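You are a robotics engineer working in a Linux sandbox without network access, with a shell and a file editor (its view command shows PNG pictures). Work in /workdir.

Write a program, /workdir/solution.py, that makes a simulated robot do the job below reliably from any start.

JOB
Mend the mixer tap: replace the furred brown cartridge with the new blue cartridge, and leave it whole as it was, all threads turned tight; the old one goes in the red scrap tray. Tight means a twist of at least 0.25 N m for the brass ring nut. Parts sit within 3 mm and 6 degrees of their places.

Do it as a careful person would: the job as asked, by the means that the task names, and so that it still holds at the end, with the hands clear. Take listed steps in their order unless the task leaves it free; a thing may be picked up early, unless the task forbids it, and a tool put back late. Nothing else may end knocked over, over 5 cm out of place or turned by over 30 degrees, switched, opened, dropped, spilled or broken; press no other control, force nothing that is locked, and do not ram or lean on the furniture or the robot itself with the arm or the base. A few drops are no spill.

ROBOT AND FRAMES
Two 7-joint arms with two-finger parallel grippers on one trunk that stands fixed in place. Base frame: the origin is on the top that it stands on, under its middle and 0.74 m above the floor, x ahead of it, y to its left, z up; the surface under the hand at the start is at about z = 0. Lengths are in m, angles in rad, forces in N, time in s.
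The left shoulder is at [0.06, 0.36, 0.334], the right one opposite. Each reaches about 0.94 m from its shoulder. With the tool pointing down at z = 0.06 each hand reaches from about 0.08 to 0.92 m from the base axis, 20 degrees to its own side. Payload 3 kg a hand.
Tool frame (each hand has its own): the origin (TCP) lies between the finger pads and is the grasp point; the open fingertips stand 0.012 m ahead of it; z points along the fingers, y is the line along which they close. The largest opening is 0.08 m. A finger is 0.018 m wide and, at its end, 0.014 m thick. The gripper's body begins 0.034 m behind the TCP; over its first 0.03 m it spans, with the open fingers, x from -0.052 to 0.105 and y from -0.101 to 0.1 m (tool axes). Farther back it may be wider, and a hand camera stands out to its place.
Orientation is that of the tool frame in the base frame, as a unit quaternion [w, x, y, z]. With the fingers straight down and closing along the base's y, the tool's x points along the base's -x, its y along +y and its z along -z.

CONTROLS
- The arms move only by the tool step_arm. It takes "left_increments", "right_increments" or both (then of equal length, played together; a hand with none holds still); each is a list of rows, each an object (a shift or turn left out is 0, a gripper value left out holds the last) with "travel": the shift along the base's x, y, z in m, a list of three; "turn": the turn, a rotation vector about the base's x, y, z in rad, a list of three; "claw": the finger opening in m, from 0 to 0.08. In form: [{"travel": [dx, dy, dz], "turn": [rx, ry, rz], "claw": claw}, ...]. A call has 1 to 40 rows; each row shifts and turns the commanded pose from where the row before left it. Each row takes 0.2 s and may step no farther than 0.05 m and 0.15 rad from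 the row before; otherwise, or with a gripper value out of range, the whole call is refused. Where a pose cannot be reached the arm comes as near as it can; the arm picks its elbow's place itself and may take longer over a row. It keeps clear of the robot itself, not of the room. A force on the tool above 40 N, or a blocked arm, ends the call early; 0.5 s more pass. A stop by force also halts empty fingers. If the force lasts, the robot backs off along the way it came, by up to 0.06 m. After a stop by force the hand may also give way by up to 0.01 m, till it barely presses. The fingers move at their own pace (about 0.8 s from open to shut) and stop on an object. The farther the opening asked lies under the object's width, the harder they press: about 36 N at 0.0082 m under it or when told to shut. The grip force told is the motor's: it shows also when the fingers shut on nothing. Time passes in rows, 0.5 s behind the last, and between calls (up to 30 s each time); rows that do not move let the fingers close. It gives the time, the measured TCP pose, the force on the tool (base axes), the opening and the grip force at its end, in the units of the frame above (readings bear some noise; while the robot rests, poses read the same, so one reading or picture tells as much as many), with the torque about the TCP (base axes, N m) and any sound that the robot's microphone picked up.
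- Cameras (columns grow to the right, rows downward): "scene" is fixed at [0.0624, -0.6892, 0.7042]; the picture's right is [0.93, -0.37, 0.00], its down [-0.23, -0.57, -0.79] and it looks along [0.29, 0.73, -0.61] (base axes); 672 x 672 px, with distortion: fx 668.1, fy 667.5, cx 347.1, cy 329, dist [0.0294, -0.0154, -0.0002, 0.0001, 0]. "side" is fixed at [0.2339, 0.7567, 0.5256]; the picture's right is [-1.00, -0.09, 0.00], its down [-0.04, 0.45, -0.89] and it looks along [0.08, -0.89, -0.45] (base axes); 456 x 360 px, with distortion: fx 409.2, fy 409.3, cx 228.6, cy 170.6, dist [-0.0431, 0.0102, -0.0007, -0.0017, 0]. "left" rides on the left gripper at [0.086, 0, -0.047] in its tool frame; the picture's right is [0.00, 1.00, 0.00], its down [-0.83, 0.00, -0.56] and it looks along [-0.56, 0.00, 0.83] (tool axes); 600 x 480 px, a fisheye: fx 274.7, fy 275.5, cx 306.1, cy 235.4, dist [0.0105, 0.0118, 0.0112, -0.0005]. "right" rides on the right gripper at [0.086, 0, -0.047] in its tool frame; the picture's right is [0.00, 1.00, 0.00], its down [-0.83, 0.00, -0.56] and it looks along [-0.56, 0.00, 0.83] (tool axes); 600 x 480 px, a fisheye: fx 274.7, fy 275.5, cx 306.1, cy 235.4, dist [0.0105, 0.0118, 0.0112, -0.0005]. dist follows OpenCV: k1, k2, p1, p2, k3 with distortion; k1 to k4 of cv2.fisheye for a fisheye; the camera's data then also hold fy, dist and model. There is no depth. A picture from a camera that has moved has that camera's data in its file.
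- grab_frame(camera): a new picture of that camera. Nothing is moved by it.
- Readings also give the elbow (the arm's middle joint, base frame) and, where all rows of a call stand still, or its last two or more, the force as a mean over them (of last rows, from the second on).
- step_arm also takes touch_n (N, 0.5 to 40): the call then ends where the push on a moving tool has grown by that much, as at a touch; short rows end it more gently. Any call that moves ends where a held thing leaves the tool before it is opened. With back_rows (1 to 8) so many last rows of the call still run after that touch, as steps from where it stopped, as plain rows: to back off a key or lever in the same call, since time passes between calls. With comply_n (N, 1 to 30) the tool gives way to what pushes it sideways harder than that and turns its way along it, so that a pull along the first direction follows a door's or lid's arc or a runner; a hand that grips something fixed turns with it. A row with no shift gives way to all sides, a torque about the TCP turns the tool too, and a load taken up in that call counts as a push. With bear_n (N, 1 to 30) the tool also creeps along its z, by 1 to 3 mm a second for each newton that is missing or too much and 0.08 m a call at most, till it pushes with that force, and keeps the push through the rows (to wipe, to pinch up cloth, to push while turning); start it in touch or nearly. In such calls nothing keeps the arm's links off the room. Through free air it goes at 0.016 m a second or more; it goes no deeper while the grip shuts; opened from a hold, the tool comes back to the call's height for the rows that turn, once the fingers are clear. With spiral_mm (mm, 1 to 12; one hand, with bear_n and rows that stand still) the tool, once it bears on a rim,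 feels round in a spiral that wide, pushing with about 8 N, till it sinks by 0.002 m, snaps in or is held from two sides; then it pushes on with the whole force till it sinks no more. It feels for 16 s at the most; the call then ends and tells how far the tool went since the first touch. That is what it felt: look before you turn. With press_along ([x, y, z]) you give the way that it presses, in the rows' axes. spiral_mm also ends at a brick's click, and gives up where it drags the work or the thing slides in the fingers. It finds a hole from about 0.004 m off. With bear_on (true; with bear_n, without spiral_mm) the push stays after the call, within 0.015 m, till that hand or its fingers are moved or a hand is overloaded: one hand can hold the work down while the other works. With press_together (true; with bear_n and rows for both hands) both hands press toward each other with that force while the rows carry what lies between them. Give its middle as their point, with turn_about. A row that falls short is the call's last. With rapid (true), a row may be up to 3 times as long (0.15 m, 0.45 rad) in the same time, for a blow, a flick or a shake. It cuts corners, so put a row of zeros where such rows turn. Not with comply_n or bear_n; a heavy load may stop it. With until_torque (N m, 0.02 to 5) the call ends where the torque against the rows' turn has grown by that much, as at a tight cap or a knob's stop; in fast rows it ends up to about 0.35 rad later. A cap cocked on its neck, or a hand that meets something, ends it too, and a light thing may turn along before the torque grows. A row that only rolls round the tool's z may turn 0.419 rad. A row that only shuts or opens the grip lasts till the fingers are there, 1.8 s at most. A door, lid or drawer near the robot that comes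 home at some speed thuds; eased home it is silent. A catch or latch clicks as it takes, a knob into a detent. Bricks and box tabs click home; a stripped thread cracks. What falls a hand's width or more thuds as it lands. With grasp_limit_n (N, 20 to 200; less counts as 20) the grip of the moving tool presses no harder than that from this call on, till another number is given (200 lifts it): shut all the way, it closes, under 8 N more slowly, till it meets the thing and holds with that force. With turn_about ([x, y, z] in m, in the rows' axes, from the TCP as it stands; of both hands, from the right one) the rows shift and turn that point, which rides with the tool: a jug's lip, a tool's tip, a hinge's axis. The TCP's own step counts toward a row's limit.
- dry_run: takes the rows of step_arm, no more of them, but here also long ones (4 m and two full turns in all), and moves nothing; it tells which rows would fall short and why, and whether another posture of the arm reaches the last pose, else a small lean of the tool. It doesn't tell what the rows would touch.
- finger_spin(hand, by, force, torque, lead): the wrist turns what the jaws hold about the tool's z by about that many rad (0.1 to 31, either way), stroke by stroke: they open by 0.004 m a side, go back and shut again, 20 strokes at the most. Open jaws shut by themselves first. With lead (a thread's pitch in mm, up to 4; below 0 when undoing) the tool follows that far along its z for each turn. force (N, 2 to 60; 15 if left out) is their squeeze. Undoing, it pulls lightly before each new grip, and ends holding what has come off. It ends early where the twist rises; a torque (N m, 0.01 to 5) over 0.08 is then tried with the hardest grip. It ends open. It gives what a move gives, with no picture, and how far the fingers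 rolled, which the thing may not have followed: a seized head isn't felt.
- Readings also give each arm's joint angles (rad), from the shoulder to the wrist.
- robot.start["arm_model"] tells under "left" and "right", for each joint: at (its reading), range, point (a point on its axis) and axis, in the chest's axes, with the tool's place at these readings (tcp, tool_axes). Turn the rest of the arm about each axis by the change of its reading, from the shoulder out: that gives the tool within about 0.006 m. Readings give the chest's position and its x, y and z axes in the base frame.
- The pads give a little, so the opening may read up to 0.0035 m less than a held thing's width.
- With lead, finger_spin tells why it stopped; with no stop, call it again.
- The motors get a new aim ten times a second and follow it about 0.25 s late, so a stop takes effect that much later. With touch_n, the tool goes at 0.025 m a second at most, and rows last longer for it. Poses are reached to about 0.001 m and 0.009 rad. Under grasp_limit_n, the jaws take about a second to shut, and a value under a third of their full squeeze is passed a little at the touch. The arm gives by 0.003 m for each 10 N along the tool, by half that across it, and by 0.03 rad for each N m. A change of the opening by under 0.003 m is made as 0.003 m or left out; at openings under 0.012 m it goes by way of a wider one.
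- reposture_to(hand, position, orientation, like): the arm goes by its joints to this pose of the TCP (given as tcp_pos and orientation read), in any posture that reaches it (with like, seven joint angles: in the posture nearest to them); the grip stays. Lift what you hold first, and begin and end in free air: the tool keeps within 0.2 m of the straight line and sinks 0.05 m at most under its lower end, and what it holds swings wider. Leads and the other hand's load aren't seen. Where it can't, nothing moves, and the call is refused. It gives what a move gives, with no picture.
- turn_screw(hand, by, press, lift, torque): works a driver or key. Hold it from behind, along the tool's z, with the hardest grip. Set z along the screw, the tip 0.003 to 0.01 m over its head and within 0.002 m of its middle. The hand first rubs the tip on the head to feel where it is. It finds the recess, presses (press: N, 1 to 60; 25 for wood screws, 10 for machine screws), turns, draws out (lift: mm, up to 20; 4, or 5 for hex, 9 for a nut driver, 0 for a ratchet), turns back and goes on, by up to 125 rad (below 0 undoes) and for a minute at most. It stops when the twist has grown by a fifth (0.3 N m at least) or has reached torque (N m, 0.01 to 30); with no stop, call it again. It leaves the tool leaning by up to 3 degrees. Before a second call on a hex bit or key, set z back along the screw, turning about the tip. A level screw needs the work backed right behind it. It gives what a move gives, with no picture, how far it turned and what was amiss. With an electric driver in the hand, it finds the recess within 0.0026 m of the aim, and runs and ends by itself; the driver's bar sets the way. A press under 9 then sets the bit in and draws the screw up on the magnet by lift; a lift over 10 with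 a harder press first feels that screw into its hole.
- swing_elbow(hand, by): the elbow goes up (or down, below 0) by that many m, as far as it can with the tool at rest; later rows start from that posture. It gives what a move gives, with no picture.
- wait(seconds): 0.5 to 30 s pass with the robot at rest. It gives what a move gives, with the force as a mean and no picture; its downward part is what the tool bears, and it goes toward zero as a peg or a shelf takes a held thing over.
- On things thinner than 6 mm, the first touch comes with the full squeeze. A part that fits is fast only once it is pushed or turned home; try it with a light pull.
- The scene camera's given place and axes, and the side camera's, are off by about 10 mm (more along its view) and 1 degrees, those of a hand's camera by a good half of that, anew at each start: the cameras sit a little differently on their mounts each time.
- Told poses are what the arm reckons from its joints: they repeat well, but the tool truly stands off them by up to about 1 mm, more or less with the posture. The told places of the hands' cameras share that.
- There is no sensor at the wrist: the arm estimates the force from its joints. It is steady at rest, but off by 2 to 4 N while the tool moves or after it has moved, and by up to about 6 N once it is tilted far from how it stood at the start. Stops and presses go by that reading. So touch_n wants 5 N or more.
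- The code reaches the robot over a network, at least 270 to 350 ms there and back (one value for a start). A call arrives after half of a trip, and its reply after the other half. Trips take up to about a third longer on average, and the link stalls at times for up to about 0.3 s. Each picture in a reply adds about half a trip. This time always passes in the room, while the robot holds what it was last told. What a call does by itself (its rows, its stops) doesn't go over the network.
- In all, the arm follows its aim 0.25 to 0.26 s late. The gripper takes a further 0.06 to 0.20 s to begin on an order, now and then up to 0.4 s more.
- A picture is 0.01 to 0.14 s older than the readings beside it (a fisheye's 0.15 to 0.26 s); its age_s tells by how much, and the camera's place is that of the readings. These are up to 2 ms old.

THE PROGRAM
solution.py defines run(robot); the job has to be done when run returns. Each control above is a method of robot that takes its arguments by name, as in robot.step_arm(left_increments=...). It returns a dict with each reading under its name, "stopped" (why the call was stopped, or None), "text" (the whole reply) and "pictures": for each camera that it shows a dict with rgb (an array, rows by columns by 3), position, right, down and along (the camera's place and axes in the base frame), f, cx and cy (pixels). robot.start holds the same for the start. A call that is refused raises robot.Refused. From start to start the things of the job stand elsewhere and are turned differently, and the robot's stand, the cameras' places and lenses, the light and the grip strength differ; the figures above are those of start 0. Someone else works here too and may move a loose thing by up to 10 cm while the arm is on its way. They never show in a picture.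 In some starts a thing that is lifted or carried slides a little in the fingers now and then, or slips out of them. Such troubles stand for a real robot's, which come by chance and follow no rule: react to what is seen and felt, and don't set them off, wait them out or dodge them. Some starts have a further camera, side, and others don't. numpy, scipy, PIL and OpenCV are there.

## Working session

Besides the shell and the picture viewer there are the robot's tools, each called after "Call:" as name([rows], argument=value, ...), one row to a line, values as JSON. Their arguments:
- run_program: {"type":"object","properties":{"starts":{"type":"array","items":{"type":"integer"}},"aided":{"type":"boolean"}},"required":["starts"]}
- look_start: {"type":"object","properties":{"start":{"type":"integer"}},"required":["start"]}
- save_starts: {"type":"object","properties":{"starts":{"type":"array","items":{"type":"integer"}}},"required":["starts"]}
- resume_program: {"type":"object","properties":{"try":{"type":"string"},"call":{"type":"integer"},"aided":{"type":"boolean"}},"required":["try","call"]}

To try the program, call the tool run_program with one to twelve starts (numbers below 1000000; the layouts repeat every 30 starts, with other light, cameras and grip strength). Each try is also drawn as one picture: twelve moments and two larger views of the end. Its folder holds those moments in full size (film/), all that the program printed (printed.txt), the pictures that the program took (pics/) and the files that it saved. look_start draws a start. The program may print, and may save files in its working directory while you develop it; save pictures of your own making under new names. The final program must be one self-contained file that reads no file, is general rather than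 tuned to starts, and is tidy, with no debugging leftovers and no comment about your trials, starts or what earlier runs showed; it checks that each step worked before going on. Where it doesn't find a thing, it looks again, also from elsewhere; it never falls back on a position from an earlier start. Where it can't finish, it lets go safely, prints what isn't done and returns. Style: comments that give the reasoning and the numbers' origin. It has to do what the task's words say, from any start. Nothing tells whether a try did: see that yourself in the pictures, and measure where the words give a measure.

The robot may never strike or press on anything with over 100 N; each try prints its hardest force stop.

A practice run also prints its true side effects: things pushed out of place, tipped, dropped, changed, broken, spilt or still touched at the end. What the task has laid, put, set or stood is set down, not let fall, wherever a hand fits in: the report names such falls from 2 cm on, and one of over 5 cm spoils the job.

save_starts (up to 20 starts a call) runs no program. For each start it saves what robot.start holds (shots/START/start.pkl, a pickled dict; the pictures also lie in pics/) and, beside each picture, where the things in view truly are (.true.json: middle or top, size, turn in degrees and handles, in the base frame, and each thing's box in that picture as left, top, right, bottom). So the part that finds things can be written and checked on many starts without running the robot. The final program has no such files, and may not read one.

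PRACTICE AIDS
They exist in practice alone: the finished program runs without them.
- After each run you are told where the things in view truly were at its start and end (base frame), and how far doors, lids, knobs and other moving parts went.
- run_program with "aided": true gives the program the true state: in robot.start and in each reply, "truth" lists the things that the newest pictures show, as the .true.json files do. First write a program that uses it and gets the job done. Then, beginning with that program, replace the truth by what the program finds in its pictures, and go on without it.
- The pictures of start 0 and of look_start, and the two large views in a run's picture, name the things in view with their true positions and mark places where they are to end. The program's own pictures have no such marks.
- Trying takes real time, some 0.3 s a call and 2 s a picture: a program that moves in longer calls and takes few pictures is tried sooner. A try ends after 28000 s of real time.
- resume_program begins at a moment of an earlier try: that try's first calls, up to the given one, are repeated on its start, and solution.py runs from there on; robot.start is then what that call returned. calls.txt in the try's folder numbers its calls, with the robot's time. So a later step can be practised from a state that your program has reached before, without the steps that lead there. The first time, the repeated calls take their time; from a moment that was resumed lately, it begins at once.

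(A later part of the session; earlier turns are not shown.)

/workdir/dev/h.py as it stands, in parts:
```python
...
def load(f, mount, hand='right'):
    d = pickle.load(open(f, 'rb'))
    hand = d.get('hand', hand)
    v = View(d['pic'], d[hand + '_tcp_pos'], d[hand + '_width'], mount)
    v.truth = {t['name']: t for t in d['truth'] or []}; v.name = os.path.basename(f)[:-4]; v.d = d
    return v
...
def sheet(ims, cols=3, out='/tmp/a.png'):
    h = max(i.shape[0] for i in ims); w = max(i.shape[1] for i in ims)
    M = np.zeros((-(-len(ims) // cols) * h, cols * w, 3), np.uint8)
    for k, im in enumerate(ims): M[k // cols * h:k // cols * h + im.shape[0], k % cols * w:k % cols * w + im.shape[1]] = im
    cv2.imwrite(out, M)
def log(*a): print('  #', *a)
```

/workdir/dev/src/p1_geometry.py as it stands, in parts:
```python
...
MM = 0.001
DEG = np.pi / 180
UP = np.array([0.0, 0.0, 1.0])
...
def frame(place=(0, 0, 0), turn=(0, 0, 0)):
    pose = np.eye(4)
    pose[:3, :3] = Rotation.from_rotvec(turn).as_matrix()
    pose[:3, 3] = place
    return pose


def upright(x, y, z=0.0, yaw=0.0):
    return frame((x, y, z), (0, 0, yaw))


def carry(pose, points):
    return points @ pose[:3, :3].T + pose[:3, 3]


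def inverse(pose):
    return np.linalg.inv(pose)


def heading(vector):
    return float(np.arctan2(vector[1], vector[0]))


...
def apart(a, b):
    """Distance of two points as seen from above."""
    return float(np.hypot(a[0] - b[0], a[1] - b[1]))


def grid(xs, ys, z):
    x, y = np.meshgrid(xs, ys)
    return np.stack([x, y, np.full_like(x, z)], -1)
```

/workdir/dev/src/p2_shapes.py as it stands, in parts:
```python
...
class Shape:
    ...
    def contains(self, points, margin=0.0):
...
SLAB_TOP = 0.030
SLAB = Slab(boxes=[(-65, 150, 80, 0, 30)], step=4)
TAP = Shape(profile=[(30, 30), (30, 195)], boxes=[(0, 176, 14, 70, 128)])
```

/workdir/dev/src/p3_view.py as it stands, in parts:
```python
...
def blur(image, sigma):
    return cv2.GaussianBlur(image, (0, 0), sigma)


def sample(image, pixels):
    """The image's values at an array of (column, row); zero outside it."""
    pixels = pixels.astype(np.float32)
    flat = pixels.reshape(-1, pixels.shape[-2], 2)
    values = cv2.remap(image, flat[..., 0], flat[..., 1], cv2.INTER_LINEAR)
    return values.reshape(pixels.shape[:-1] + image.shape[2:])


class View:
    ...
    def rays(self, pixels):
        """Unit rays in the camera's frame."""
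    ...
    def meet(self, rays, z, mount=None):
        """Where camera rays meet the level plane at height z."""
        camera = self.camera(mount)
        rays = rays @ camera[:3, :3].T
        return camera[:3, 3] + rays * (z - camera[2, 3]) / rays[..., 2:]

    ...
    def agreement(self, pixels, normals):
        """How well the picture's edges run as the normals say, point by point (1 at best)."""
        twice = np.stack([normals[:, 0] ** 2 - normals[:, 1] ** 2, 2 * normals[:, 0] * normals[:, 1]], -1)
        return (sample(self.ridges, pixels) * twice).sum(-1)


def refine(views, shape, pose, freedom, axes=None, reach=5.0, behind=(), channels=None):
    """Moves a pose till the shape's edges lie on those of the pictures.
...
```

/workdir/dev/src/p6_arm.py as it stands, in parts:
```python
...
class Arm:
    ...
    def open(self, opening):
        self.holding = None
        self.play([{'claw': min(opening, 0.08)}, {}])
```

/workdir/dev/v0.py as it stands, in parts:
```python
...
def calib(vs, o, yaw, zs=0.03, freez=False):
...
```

View /tmp/a.png

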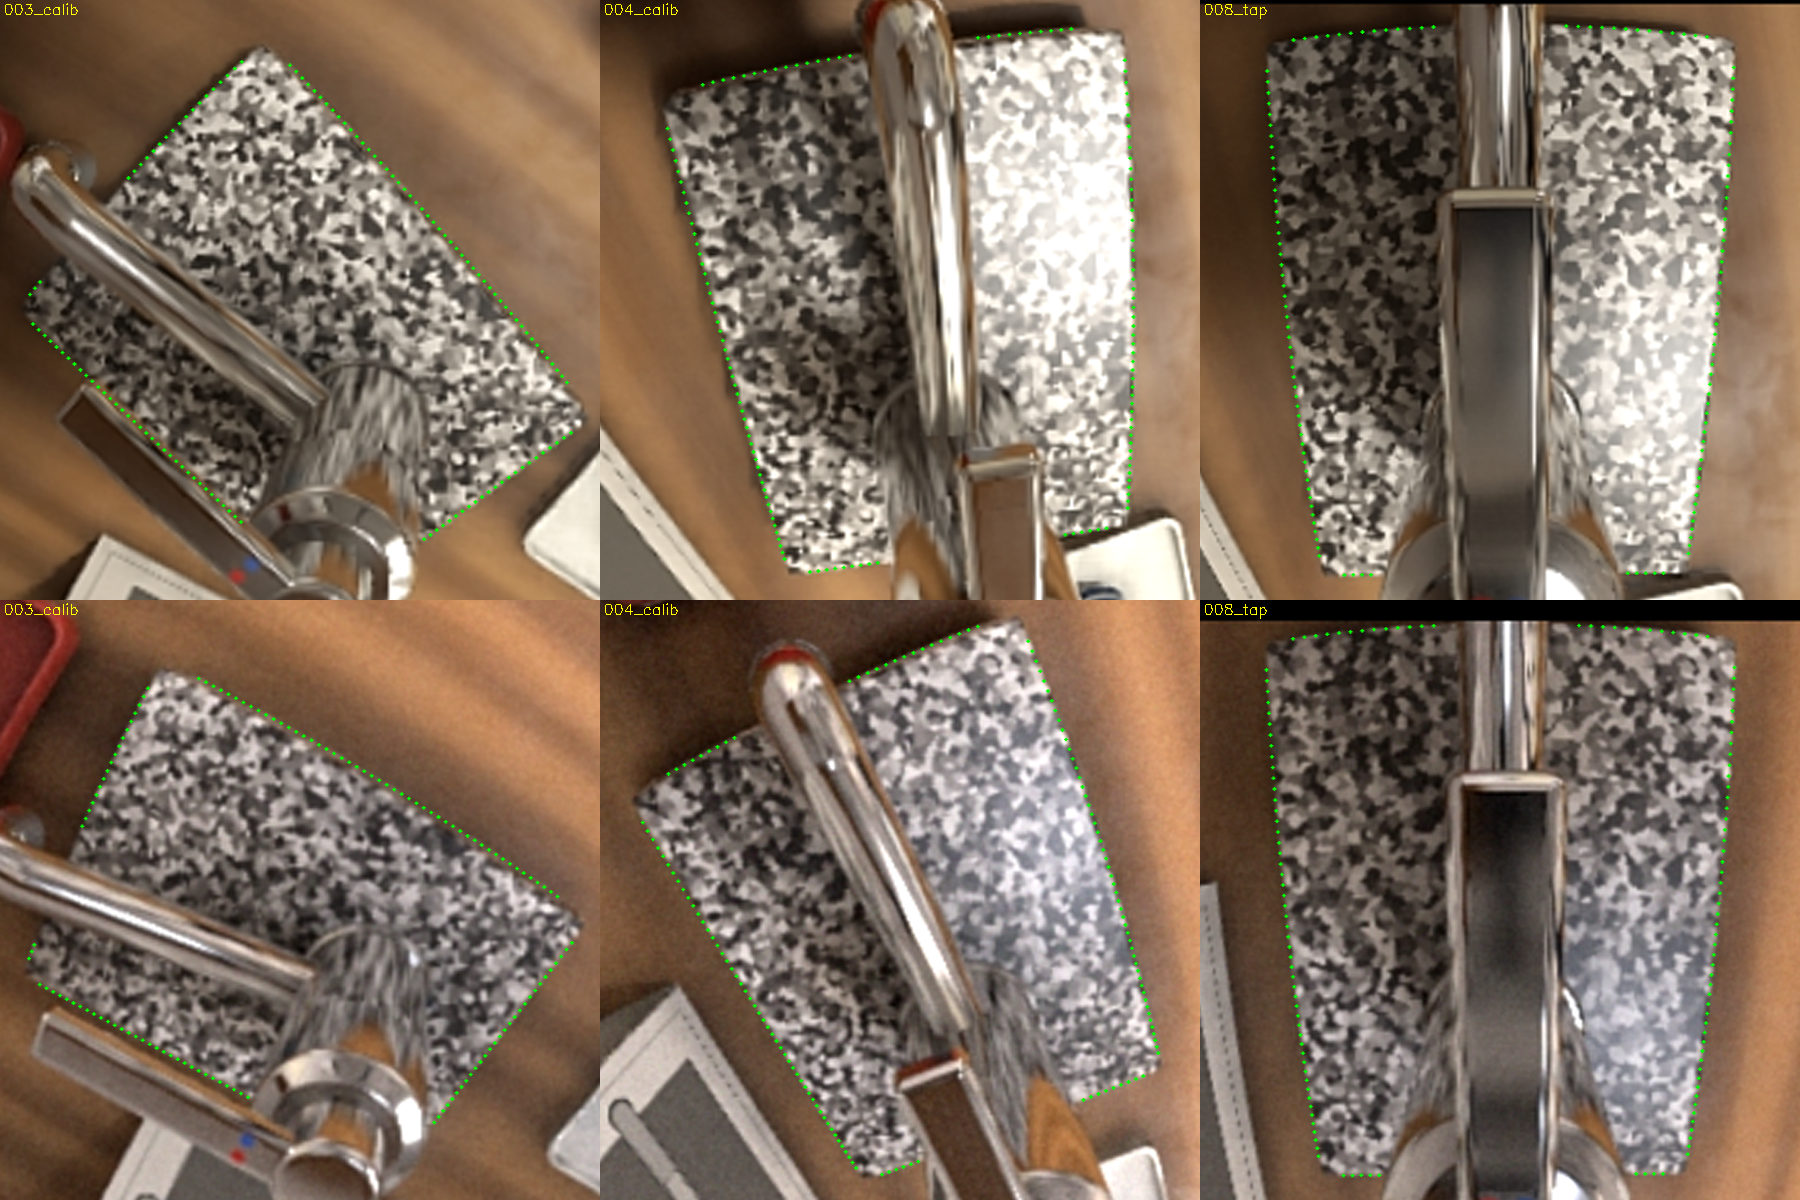

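```bash
cd /workdir/dev; cat > src/p4_survey.py <<'E'
# --------------------------------------------------------------------------------------------
# The tap, known by its granite slab; the slab also serves to correct the camera's mount
# --------------------------------------------------------------------------------------------

SPECKLE_CELL = 0.5 * MM
SPECKLE_PLANE = grid(np.arange(-0.10, 0.185, SPECKLE_CELL), np.arange(-0.115, 0.115, SPECKLE_CELL), SLAB_TOP)


def tints(rgb):
    """Red over green and green over blue, as logarithms: they don't depend on the brightness."""
    logs = np.log(rgb + 4)
    return logs[..., :2] - logs[..., 1:]


def spot_tap(view):
    """Poses that the tap may have, to about 1 cm: its slab is a speckled, grey rectangle."""
    cell = 3 * MM
    plane = grid(np.arange(-0.05, 0.75, cell), np.arange(-0.5, 0.5, cell), SLAB_TOP)
    pixels = view.pixels(plane)
    # Speckles change in every direction at once; wood grain and print change mainly in one.
    speckle = np.sqrt(np.maximum(cv2.cornerMinEigenVal(view.contrast[..., 0], 3, ksize=3), 0))
    speckle = blur(sample(speckle * view.clear, pixels), 1.5)
    speckle = np.minimum(speckle / (np.percentile(speckle, 97) + 1e-6), 1)
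    brown = sample(tints(blur(view.rgb, 1)).sum(2), pixels)
    grey, wood = np.median(brown[speckle > 0.99]), np.percentile(brown[sample(view.clear, pixels) > 0], 75)
    stone = speckle * np.clip(2 - 3 * (brown - grey) / max(wood - grey, 0.2), 0, 1)
    x0, x1, half = SLAB.boxes[0, :3]
    window = grid(np.arange(-50, 51) * cell, np.arange(-50, 51) * cell, 0)
    found = []
    for yaw in np.arange(0, 180, 3) * DEG:
        beyond = (abs(carry(upright(0, 0, 0, -yaw), window)[..., :2]) - ((x1 - x0) / 2, half)).max(-1)
        inner, rim = beyond < 0, (beyond >= 0) & (beyond < 0.015)
        match = cv2.filter2D(stone.astype(np.float32), -1, (inner / inner.sum() - rim / rim.sum()).astype(np.float32))
        _, score, _, (column, row) = cv2.minMaxLoc(match)
        found.append((score, upright(*plane[row, column, :2], 0, yaw)))
    peaks = [found[i] for i in range(len(found)) if found[i - 1][0] <= found[i][0] >= found[(i + 1) % len(found)][0]]
    return [middle @ upright(0, 0, 0, flip) @ frame((-(x0 + x1) / 2, 0, 0))
            for score, middle in sorted(peaks, key=lambda peak: -peak[0])[:3] if score > 0.2 for flip in (0, np.pi)]


def fit_slab(views, tap, reach=5.0):
    """Lays the slab's outline on the step from grey stone to brown wood. Returns pose and agreement."""
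    stone = carry(tap, grid(np.linspace(-0.04, 0.13, 40), np.array([-0.06, -0.05, 0.05, 0.06]), SLAB_TOP))

    def brownness(view):
        red, _, blue = blur(view.rgb, 0.8).transpose(2, 0, 1)
        cast = np.exp(np.median(tints(sample(view.rgb, view.pixels(stone))).sum(-1)))
        return 2 * (red - cast * blue) / (blur(view.rgb.mean(2), 10) + 25)

    return refine(views, SLAB, tap, (0.02, 0.02, 0, 0, 0, 0.1), reach=reach, behind=[(TAP, tap)], channels=brownness)


def speckle_map(view, tap):
    """The slab's pattern as seen from straight above, freed of shading."""
    image = sample(view.rgb.mean(2), view.pixels(carry(tap, SPECKLE_PLANE)))
    image = blur(image, 1) - blur(image, 8)
    return image / np.sqrt(blur(image * image, 12) + 4)


def match_speckles(one, other, reach):
    """Pairs of points (tap frame) where two speckle maps show the same, at most reach cells apart."""
    def summit(before, at, after):
        return 0.5 * (before - after) / min(before - 2 * at + after, -1e-9)

    half, pairs = 16, []
    rim = half + reach
    for row in range(86, one.shape[0] - 85, 24):
        for column in range(86, one.shape[1] - 85, 24):
            patch = one[row - half:row + half + 1, column - half:column + half + 1]
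            match = cv2.matchTemplate(other[row - rim:row + rim + 1, column - rim:column + rim + 1], patch,
                                      cv2.TM_CCOEFF_NORMED)
            _, best, _, (a, b) = cv2.minMaxLoc(match)
            if best > 0.7 and patch.std() > 0.3 and 0 < min(a, b) and max(a, b) < 2 * reach:
                shift = (a + summit(*match[b, a - 1:a + 2]) - reach, b + summit(*match[b - 1:b + 2, a]) - reach, 0)
                pairs.append((SPECKLE_PLANE[row, column], SPECKLE_PLANE[row, column] + np.array(shift) * SPECKLE_CELL))
    return np.reshape(pairs, (-1, 2, 3)).swapaxes(0, 1)


def calibrate(views, tap):
    """Corrects the camera's mount, which is told only to about 6 mm and 0.6 degrees.

    The speckles lie in one level plane, so with the right mount they fall on the same spots in
    every view. Returns the median distance that is left between them.
    """
    for reach in (50, 10, 4):  # the first pass has to span the errors of two views
        maps = [speckle_map(view, tap) for view in views]
        pairs = []
        for i, j in zip(*np.triu_indices(len(views), 1)):
            spots = match_speckles(maps[i], maps[j], reach)
            if spots.shape[1] > 5:
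                pairs.append([(view, view.rays(view.pixels(carry(tap, points))))
                              for view, points in zip((views[i], views[j]), spots)])
        if len(pairs) < len(views):
            return np.inf

        def gaps(mount):
            return np.concatenate([(a.meet(rays_a, SLAB_TOP, mount) - b.meet(rays_b, SLAB_TOP, mount))[:, :2].ravel()
                                   for (a, rays_a), (b, rays_b) in pairs]) / MM

        result = least_squares(gaps, views[0].mount, loss='cauchy', f_scale=0.3 if reach < 50 else 1.0, x_scale=0.005)
        views[0].mount[:] = result.x
    return float(np.median(abs(result.fun))) * MM


def track_tap(view, tap, pattern):
    """The tap's pose in this view from its remembered pattern; None unless it is within 2 cm."""
    for reach in (50, 6):
        known, seen = match_speckles(pattern, speckle_map(view, tap), reach)
        if len(known) < 12:
            return None
        result = least_squares(lambda p: (carry(upright(p[0], p[1], 0, p[2]), known) - seen)[:, :2].ravel() / MM,
                               [*np.median(seen - known, 0)[:2], 0.0], loss='cauchy', f_scale=0.5, x_scale=0.01)
        tap = tap @ upright(*result.x[:2], 0, result.x[2])
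    return tap if (abs(result.fun.reshape(-1, 2)).max(1) < 0.7).sum() >= 12 else None


# --------------------------------------------------------------------------------------------
# The table top
# --------------------------------------------------------------------------------------------

class Table:
    """A map of the bare wood, and of what stands tall: the leaflet, the wall, all that wasn't seen."""

    CELL = 5 * MM
    PLANE = grid(np.arange(-0.05, 0.9, CELL), np.arange(-0.85, 0.75, CELL), 0.0)

    def __init__(self, views, tap):
        seen = [sample(tints(blur(view.rgb, 1)), view.pixels(self.PLANE)) for view in views]
        shown = [sample(view.clear, view.pixels(self.PLANE)) > 0.99 for view in views]
        in_tap = carry(inverse(tap), self.PLANE) + 0.01 * UP
        near = np.hypot(in_tap[..., 0], in_tap[..., 1]) < 0.35
        # The colours of stone and wood in this light; wood is the browner half of all round the tap.
        self.grey = np.median(np.vstack([t[s & SLAB.contains(in_tap)] for t, s in zip(seen, shown)]), 0)
        around = np.vstack([t[s & near] for t, s in zip(seen, shown)])
        self.wood = np.median(around[around.sum(1) > np.median(around.sum(1))], 0)
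        # What one view loses behind a thing or in a glare, another shows.
        bare = np.any([self.is_wood(t) & s for t, s in zip(seen, shown)], 0).astype(np.uint8)
        bare = cv2.morphologyEx(bare, cv2.MORPH_OPEN, np.ones((3, 3)))
        bare &= np.isin(*self.patches(bare, 0.02))
        self.bare = bare
        tall = ((bare == 0) & ~SLAB.contains(in_tap, 0.02)).astype(np.uint8)
        tall = cv2.morphologyEx(tall, cv2.MORPH_OPEN, np.ones((7, 7)))
        tall = np.isin(*self.patches(tall, 0.045)).astype(np.uint8)  # the trays are smaller than that
        self.room_map = (cv2.distanceTransform(1 - tall, cv2.DIST_L2, 5)
                         - cv2.distanceTransform(tall, cv2.DIST_L2, 5)) * self.CELL

    def patches(self, mask, area):
        """The mask's labelled patches, and the labels of those with at least that area."""
        _, labels, stats, _ = cv2.connectedComponentsWithStats(mask, connectivity=4)
        return labels, 1 + np.flatnonzero(stats[1:, cv2.CC_STAT_AREA] * self.CELL ** 2 > area)

    def is_wood(self, tint):
        return ((tint.sum(-1) > 0.55 * self.grey.sum() + 0.45 * self.wood.sum())
                & (abs((tint - self.wood) @ (1, -1)) < 0.25))

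    def read(self, layer, points):
        return sample(layer, (np.atleast_2d(points)[..., :2] - self.PLANE[0, 0, :2]) / self.CELL)

    def room(self, points):
        """Distance to the nearest tall thing or edge; below 0 inside one."""
        return self.read(self.room_map, points)

    def free(self, points):
        """Distance to the nearest spot that is not bare wood."""
        return self.read(cv2.distanceTransform(self.bare, cv2.DIST_L2, 5) * self.CELL, points)

    def red_tray(self, view):
        """The middle of the scrap tray (0.13 m square), or None unless nearly all of it shows."""
        plane = self.PLANE + 0.02 * UP  # its outline is mostly that of its rim
        pixels = view.pixels(plane)
        red = (sample(tints(blur(view.rgb, 1)), pixels) - self.wood) @ (1, -1) > 0.45
        red = (red & (sample(view.clear, pixels) > 0.99)).astype(np.uint8)
        labels, large = self.patches(red, 0.006)
        for label in large:
            cells = np.argwhere(labels == label)[:, ::-1].astype(np.float32)
            middle, sides, _ = cv2.minAreaRect(cells)
            if 0.115 < min(sides) * self.CELL and max(sides) * self.CELL < 0.16:
                return self.PLANE[0, 0] + np.array([*middle, 0]) * self.CELL
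        return None


E
cat > t4.py <<'E'
from h import *
import time
M={}; ims=[]
for s in (0,2,4,5,6,11,12,14,15,17,19):
    mount=np.zeros(6); R=f'../runs/016_start{s}/'
    svs=[load(f,mount) for f in sorted(glob.glob(R+'*survey.pkl'))]; sv=svs[1]
    t=sv.truth['chrome dome']; T=upright(*t['centre'][:2],0,t['yaw']*DEG)
    def err(p):
        if p is None: return 'None'
        d=inverse(T)@p; return '%.1f %.1f %.2f'%(d[0,3]/MM,d[1,3]/MM,heading(d[:3,0])/DEG)
    t0=time.time()
    c=spot_tap(sv); f=[fit_slab([sv],p,8) for p in c[::2]]
    print(s,'cands',[(err(min(c[2*i:2*i+2],key=lambda p:apart(p[:3,3],T[:3,3]))),round(q,2)) for i,(p,q) in enumerate(f)])
    tap=min(c,key=lambda p:apart(p[:3,3],T[:3,3]))
    vs=[load(f,mount) for f in sorted(glob.glob(R+'*calib.pkl'))]
    res=calibrate(vs,tap)
    tap2,q=fit_slab(vs,tap,8); tap2,q=fit_slab(vs,tap2,3); M[s]=(mount.copy(),tap2)
    print('   res %.2f'%(res/MM),(mount*1000).round(1),'| fine',err(tap2),'q %.2f'%q,'%.1fs'%(time.time()-t0))
    T=tap2; pat=np.median([speckle_map(v,T) for v in vs],0)
    print('   single:',[err(track_tap(v,tap2@upright(0.012,-0.008,0,0.06),pat)) for v in vs[:3]+[load(f,mount) for f in sorted(glob.glob(R+'*tap.pkl'))]+[sv]])
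    tb=Table(svs+vs,T); r=[tb.red_tray(v) for v in svs+vs]; tr=np.array(svs[0].truth['red scrap tray']['centre'])
    print('   red',[None if a is None else ((a-tr)[:2]/MM).round().tolist() for a in r])
    im=np.dstack([tb.bare*120,np.clip(tb.room_map*1500,0,255),(tb.room_map<0)*150]).astype(np.uint8)[::-1]; ims.append(cv2.resize(im,None,fx=1.5,fy=1.5))
pickle.dump(M,open('mounts16.pkl','wb')); sheet(ims,6)
E
python t4.py
```

```text
0 cands [('-4.0 1.7 -1.00', np.float64(0.28)), ('10.9 26.3 -91.00', np.float64(0.14)), ('-11.4 -8.5 -28.00', np.float64(0.06))]
   res 0.11 [-0.4 -0.9  4.3 13.3  2.1 -4.6] | fine 0.0 -0.3 -0.06 q 0.35 4.1s
   single: ['0.4 0.0 0.09', '-0.1 0.0 -0.06', '-0.1 -0.0 -0.06', '0.0 0.2 0.00', '0.6 -0.0 -0.01', '0.0 -0.1 0.01', '-0.3 -0.2 0.05']
   red [[-0.0, -1.0], [-0.0, 5.0], [-0.0, 5.0], None, None, None, [1.0, 2.0], [3.0, 4.0]]
2 cands [('1.0 -2.7 -0.00', np.float64(0.23)), ('70.9 36.1 -90.00', np.float64(0.1)), ('-3.6 -32.0 15.00', np.float64(0.21))]
   res 0.13 [  0.2  -4.8   4.1  -6.6   2.8 -19.9] | fine 0.8 -0.4 0.43 q 0.39 4.0s
   single: ['-0.2 -0.0 0.09', '-0.1 0.1 0.02', '0.1 0.0 -0.02', '0.0 0.0 0.05', '-0.1 -0.1 0.06', '0.1 0.1 0.06', '-0.2 -0.6 0.07']
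   red [[-2.0, -1.0], [-0.0, 4.0], [-0.0, 5.0], [-1.0, 4.0], None, None, [-0.0, 3.0], [0.0, 3.0]]
4 cands [('6.0 -11.0 -2.00', np.float64(0.4)), ('22.3 29.3 -92.00', np.float64(0.12)), ('13.9 7.8 -38.00', np.float64(0.0))]
   res 0.21 [ 4.6  4.3  1.9 -5.7 11.9 -1.8] | fine 0.9 0.3 -0.35 q 0.42 4.2s
   single: ['-0.2 -0.3 0.07', '-0.1 -0.0 0.00', '0.0 0.3 -0.04', '-0.0 -0.1 0.07', '-0.0 0.1 0.09', '-0.0 0.2 0.07', '-0.3 -0.2 0.05']
   red [[-1.0, -2.0], [-0.0, 4.0], [1.0, 6.0], [-0.0, 5.0], None, None, [1.0, 3.0], [2.0, 5.0]]
5 cands [('-6.5 -0.8 -1.00', np.float64(0.24)), ('70.5 23.0 -91.00', np.float64(0.14)), ('-4.6 -44.5 20.00', np.float64(0.22))]
   res 0.13 [-4.1 -2.9  6.4 -0.3  3.  -4.5] | fine -0.3 -0.7 0.10 q 0.45 4.4s
   single: ['-0.0 0.1 0.05', '-0.1 0.1 0.00', '0.1 -0.0 -0.02', '0.2 0.4 0.05', '0.4 0.3 0.04', '0.2 0.1 0.03', '-0.1 0.0 0.09']
   red [[-1.0, -0.0], [0.0, 4.0], [1.0, 6.0], None, None, None, [2.0, 3.0], [3.0, 5.0]]
6 cands [('-2.7 6.5 -1.00', np.float64(0.47)), ('-3.1 -3.6 -13.00', np.float64(0.44)), ('13.6 32.3 -91.00', np.float64(0.18))]
   res 0.15 [ 0.9 -3.8 -9.4 -4.5  5.9  4.8] | fine -0.1 0.2 0.10 q 0.40 4.5s
   single: ['0.5 0.1 0.10', '-0.1 0.0 -0.05', '-0.1 -0.0 -0.03', '0.0 0.0 0.03', '0.3 0.1 0.06', '-0.1 -0.0 0.02', '-0.6 0.3 0.08']
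   red [[1.0, -1.0], [1.0, 4.0], [1.0, 4.0], [-2.0, 4.0], None, None, [1.0, 4.0], [3.0, 4.0]]
11 cands [('-6.5 2.1 -2.00', np.float64(0.33)), ('-6.3 -5.3 4.00', np.float64(0.33)), ('66.4 -20.3 91.00', np.float64(0.21))]
   res 0.18 [-2.4 -5.   3.9 -2.5 -7.3 -6.5] | fine 0.1 1.0 0.17 q 0.44 4.5s
   single: ['-0.1 -0.1 0.08', '0.3 -0.1 -0.03', '-0.1 0.1 -0.07', '0.2 -0.2 0.12', '-0.3 -0.5 0.06', '-0.2 -0.2 0.15', '-0.3 0.4 0.03']
   red [[-2.0, -1.0], [0.0, 4.0], [2.0, 6.0], [1.0, 4.0], None, None, [1.0, 4.0], [3.0, 5.0]]
12 cands [('-6.5 2.0 -0.00', np.float64(0.46)), ('9.0 23.5 -90.00', np.float64(0.24)), ('-23.3 28.8 -66.00', np.float64(0.01))]
   res 0.23 [-1.  -3.  -2.2  0.1 -4.4  2.9] | fine 0.2 -0.3 0.02 q 0.42 4.6s
   single: ['0.2 0.1 0.14', '0.2 -0.0 -0.11', '-0.1 -0.1 -0.12', '0.2 -0.2 0.05', '0.2 -0.2 0.17', '-0.2 -0.0 0.08', '-0.2 -0.1 0.07']
   red [[-1.0, -0.0], [1.0, 6.0], [2.0, 4.0], [-0.0, 5.0], None, None, [1.0, 2.0], [2.0, 4.0]]
14 cands [('-1.8 -12.9 1.00', np.float64(0.33)), ('69.2 20.3 -89.00', np.float64(0.17)), ('32.2 30.4 -44.00', np.float64(0.02))]
   res 0.14 [-2.7  4.6  8.4 -7.7 -5.1 -4.9] | fine 0.3 -0.9 0.32 q 0.43 4.5s
   single: ['0.3 -0.1 0.07', '-0.1 0.1 -0.07', '-0.1 -0.0 -0.03', '0.2 -0.1 0.05', '0.1 -0.1 0.11', '0.1 -0.1 0.11', '0.7 0.1 0.05']
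   red [[0.0, -2.0], [2.0, 2.0], [1.0, 7.0], [-2.0, 13.0], None, None, [1.0, 4.0], [1.0, 5.0]]
15 cands [('-0.0 2.5 -0.00', np.float64(0.23)), ('71.9 -13.7 90.00', np.float64(0.2)), ('76.3 -41.1 69.00', np.float64(0.09))]
   res 0.27 [-1.7 -8.3  1.8 -0.7  7.3  1.8] | fine 0.1 0.2 0.33 q 0.44 4.6s
   single: ['-0.1 -0.1 0.04', '0.3 0.4 -0.04', '0.0 -0.1 -0.01', '0.0 0.1 0.05', '0.3 0.1 0.09', '0.3 -0.3 0.06', '-0.5 0.8 -0.03']
   red [[0.0, 1.0], [3.0, 9.0], [0.0, 9.0], [0.0, 6.0], None, None, [0.0, 6.0], [0.0, 6.0]]
17 cands [('-5.4 2.8 -2.00', np.float64(0.22)), ('7.3 22.3 -92.00', np.float64(0.18)), ('69.8 48.1 -65.00', np.float64(0.11))]
   res 0.11 [  1.9   1.5  10.9   7.9   4.7 -14.9] | fine -0.8 0.2 0.38 q 0.44 4.5s
   single: ['0.0 -0.1 0.04', '0.0 -0.0 -0.03', '-0.1 0.0 -0.02', '-0.0 0.1 0.08', '-0.1 0.1 0.18', '0.2 0.3 0.07', '1.0 0.2 0.03']
   red [[-1.0, 1.0], [0.0, 7.0], [-0.0, 6.0], None, None, None, None, [4.0, 6.0]]
19 cands [('-0.7 -6.9 1.00', np.float64(0.08)), ('76.5 14.5 -89.00', np.float64(0.13)), ('36.2 -39.5 40.00', np.float64(0.05))]
   res 0.17 [-1.2 -4.2 10.8 -9.7 -1.9  2.3] | fine 0.5 -0.3 0.09 q 0.35 4.8s
   single: ['-0.0 0.3 0.09', '0.2 -0.1 -0.05', '-0.1 -0.1 -0.03', '0.2 -0.0 -0.02', '0.4 0.0 0.03', '0.1 -0.1 0.01', '0.3 -0.4 0.05']
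   red [[-1.0, -1.0], [-2.0, 5.0], [-2.0, 8.0], [-1.0, 8.0], None, None, [-2.0, 5.0], [-1.0, 5.0]]
```

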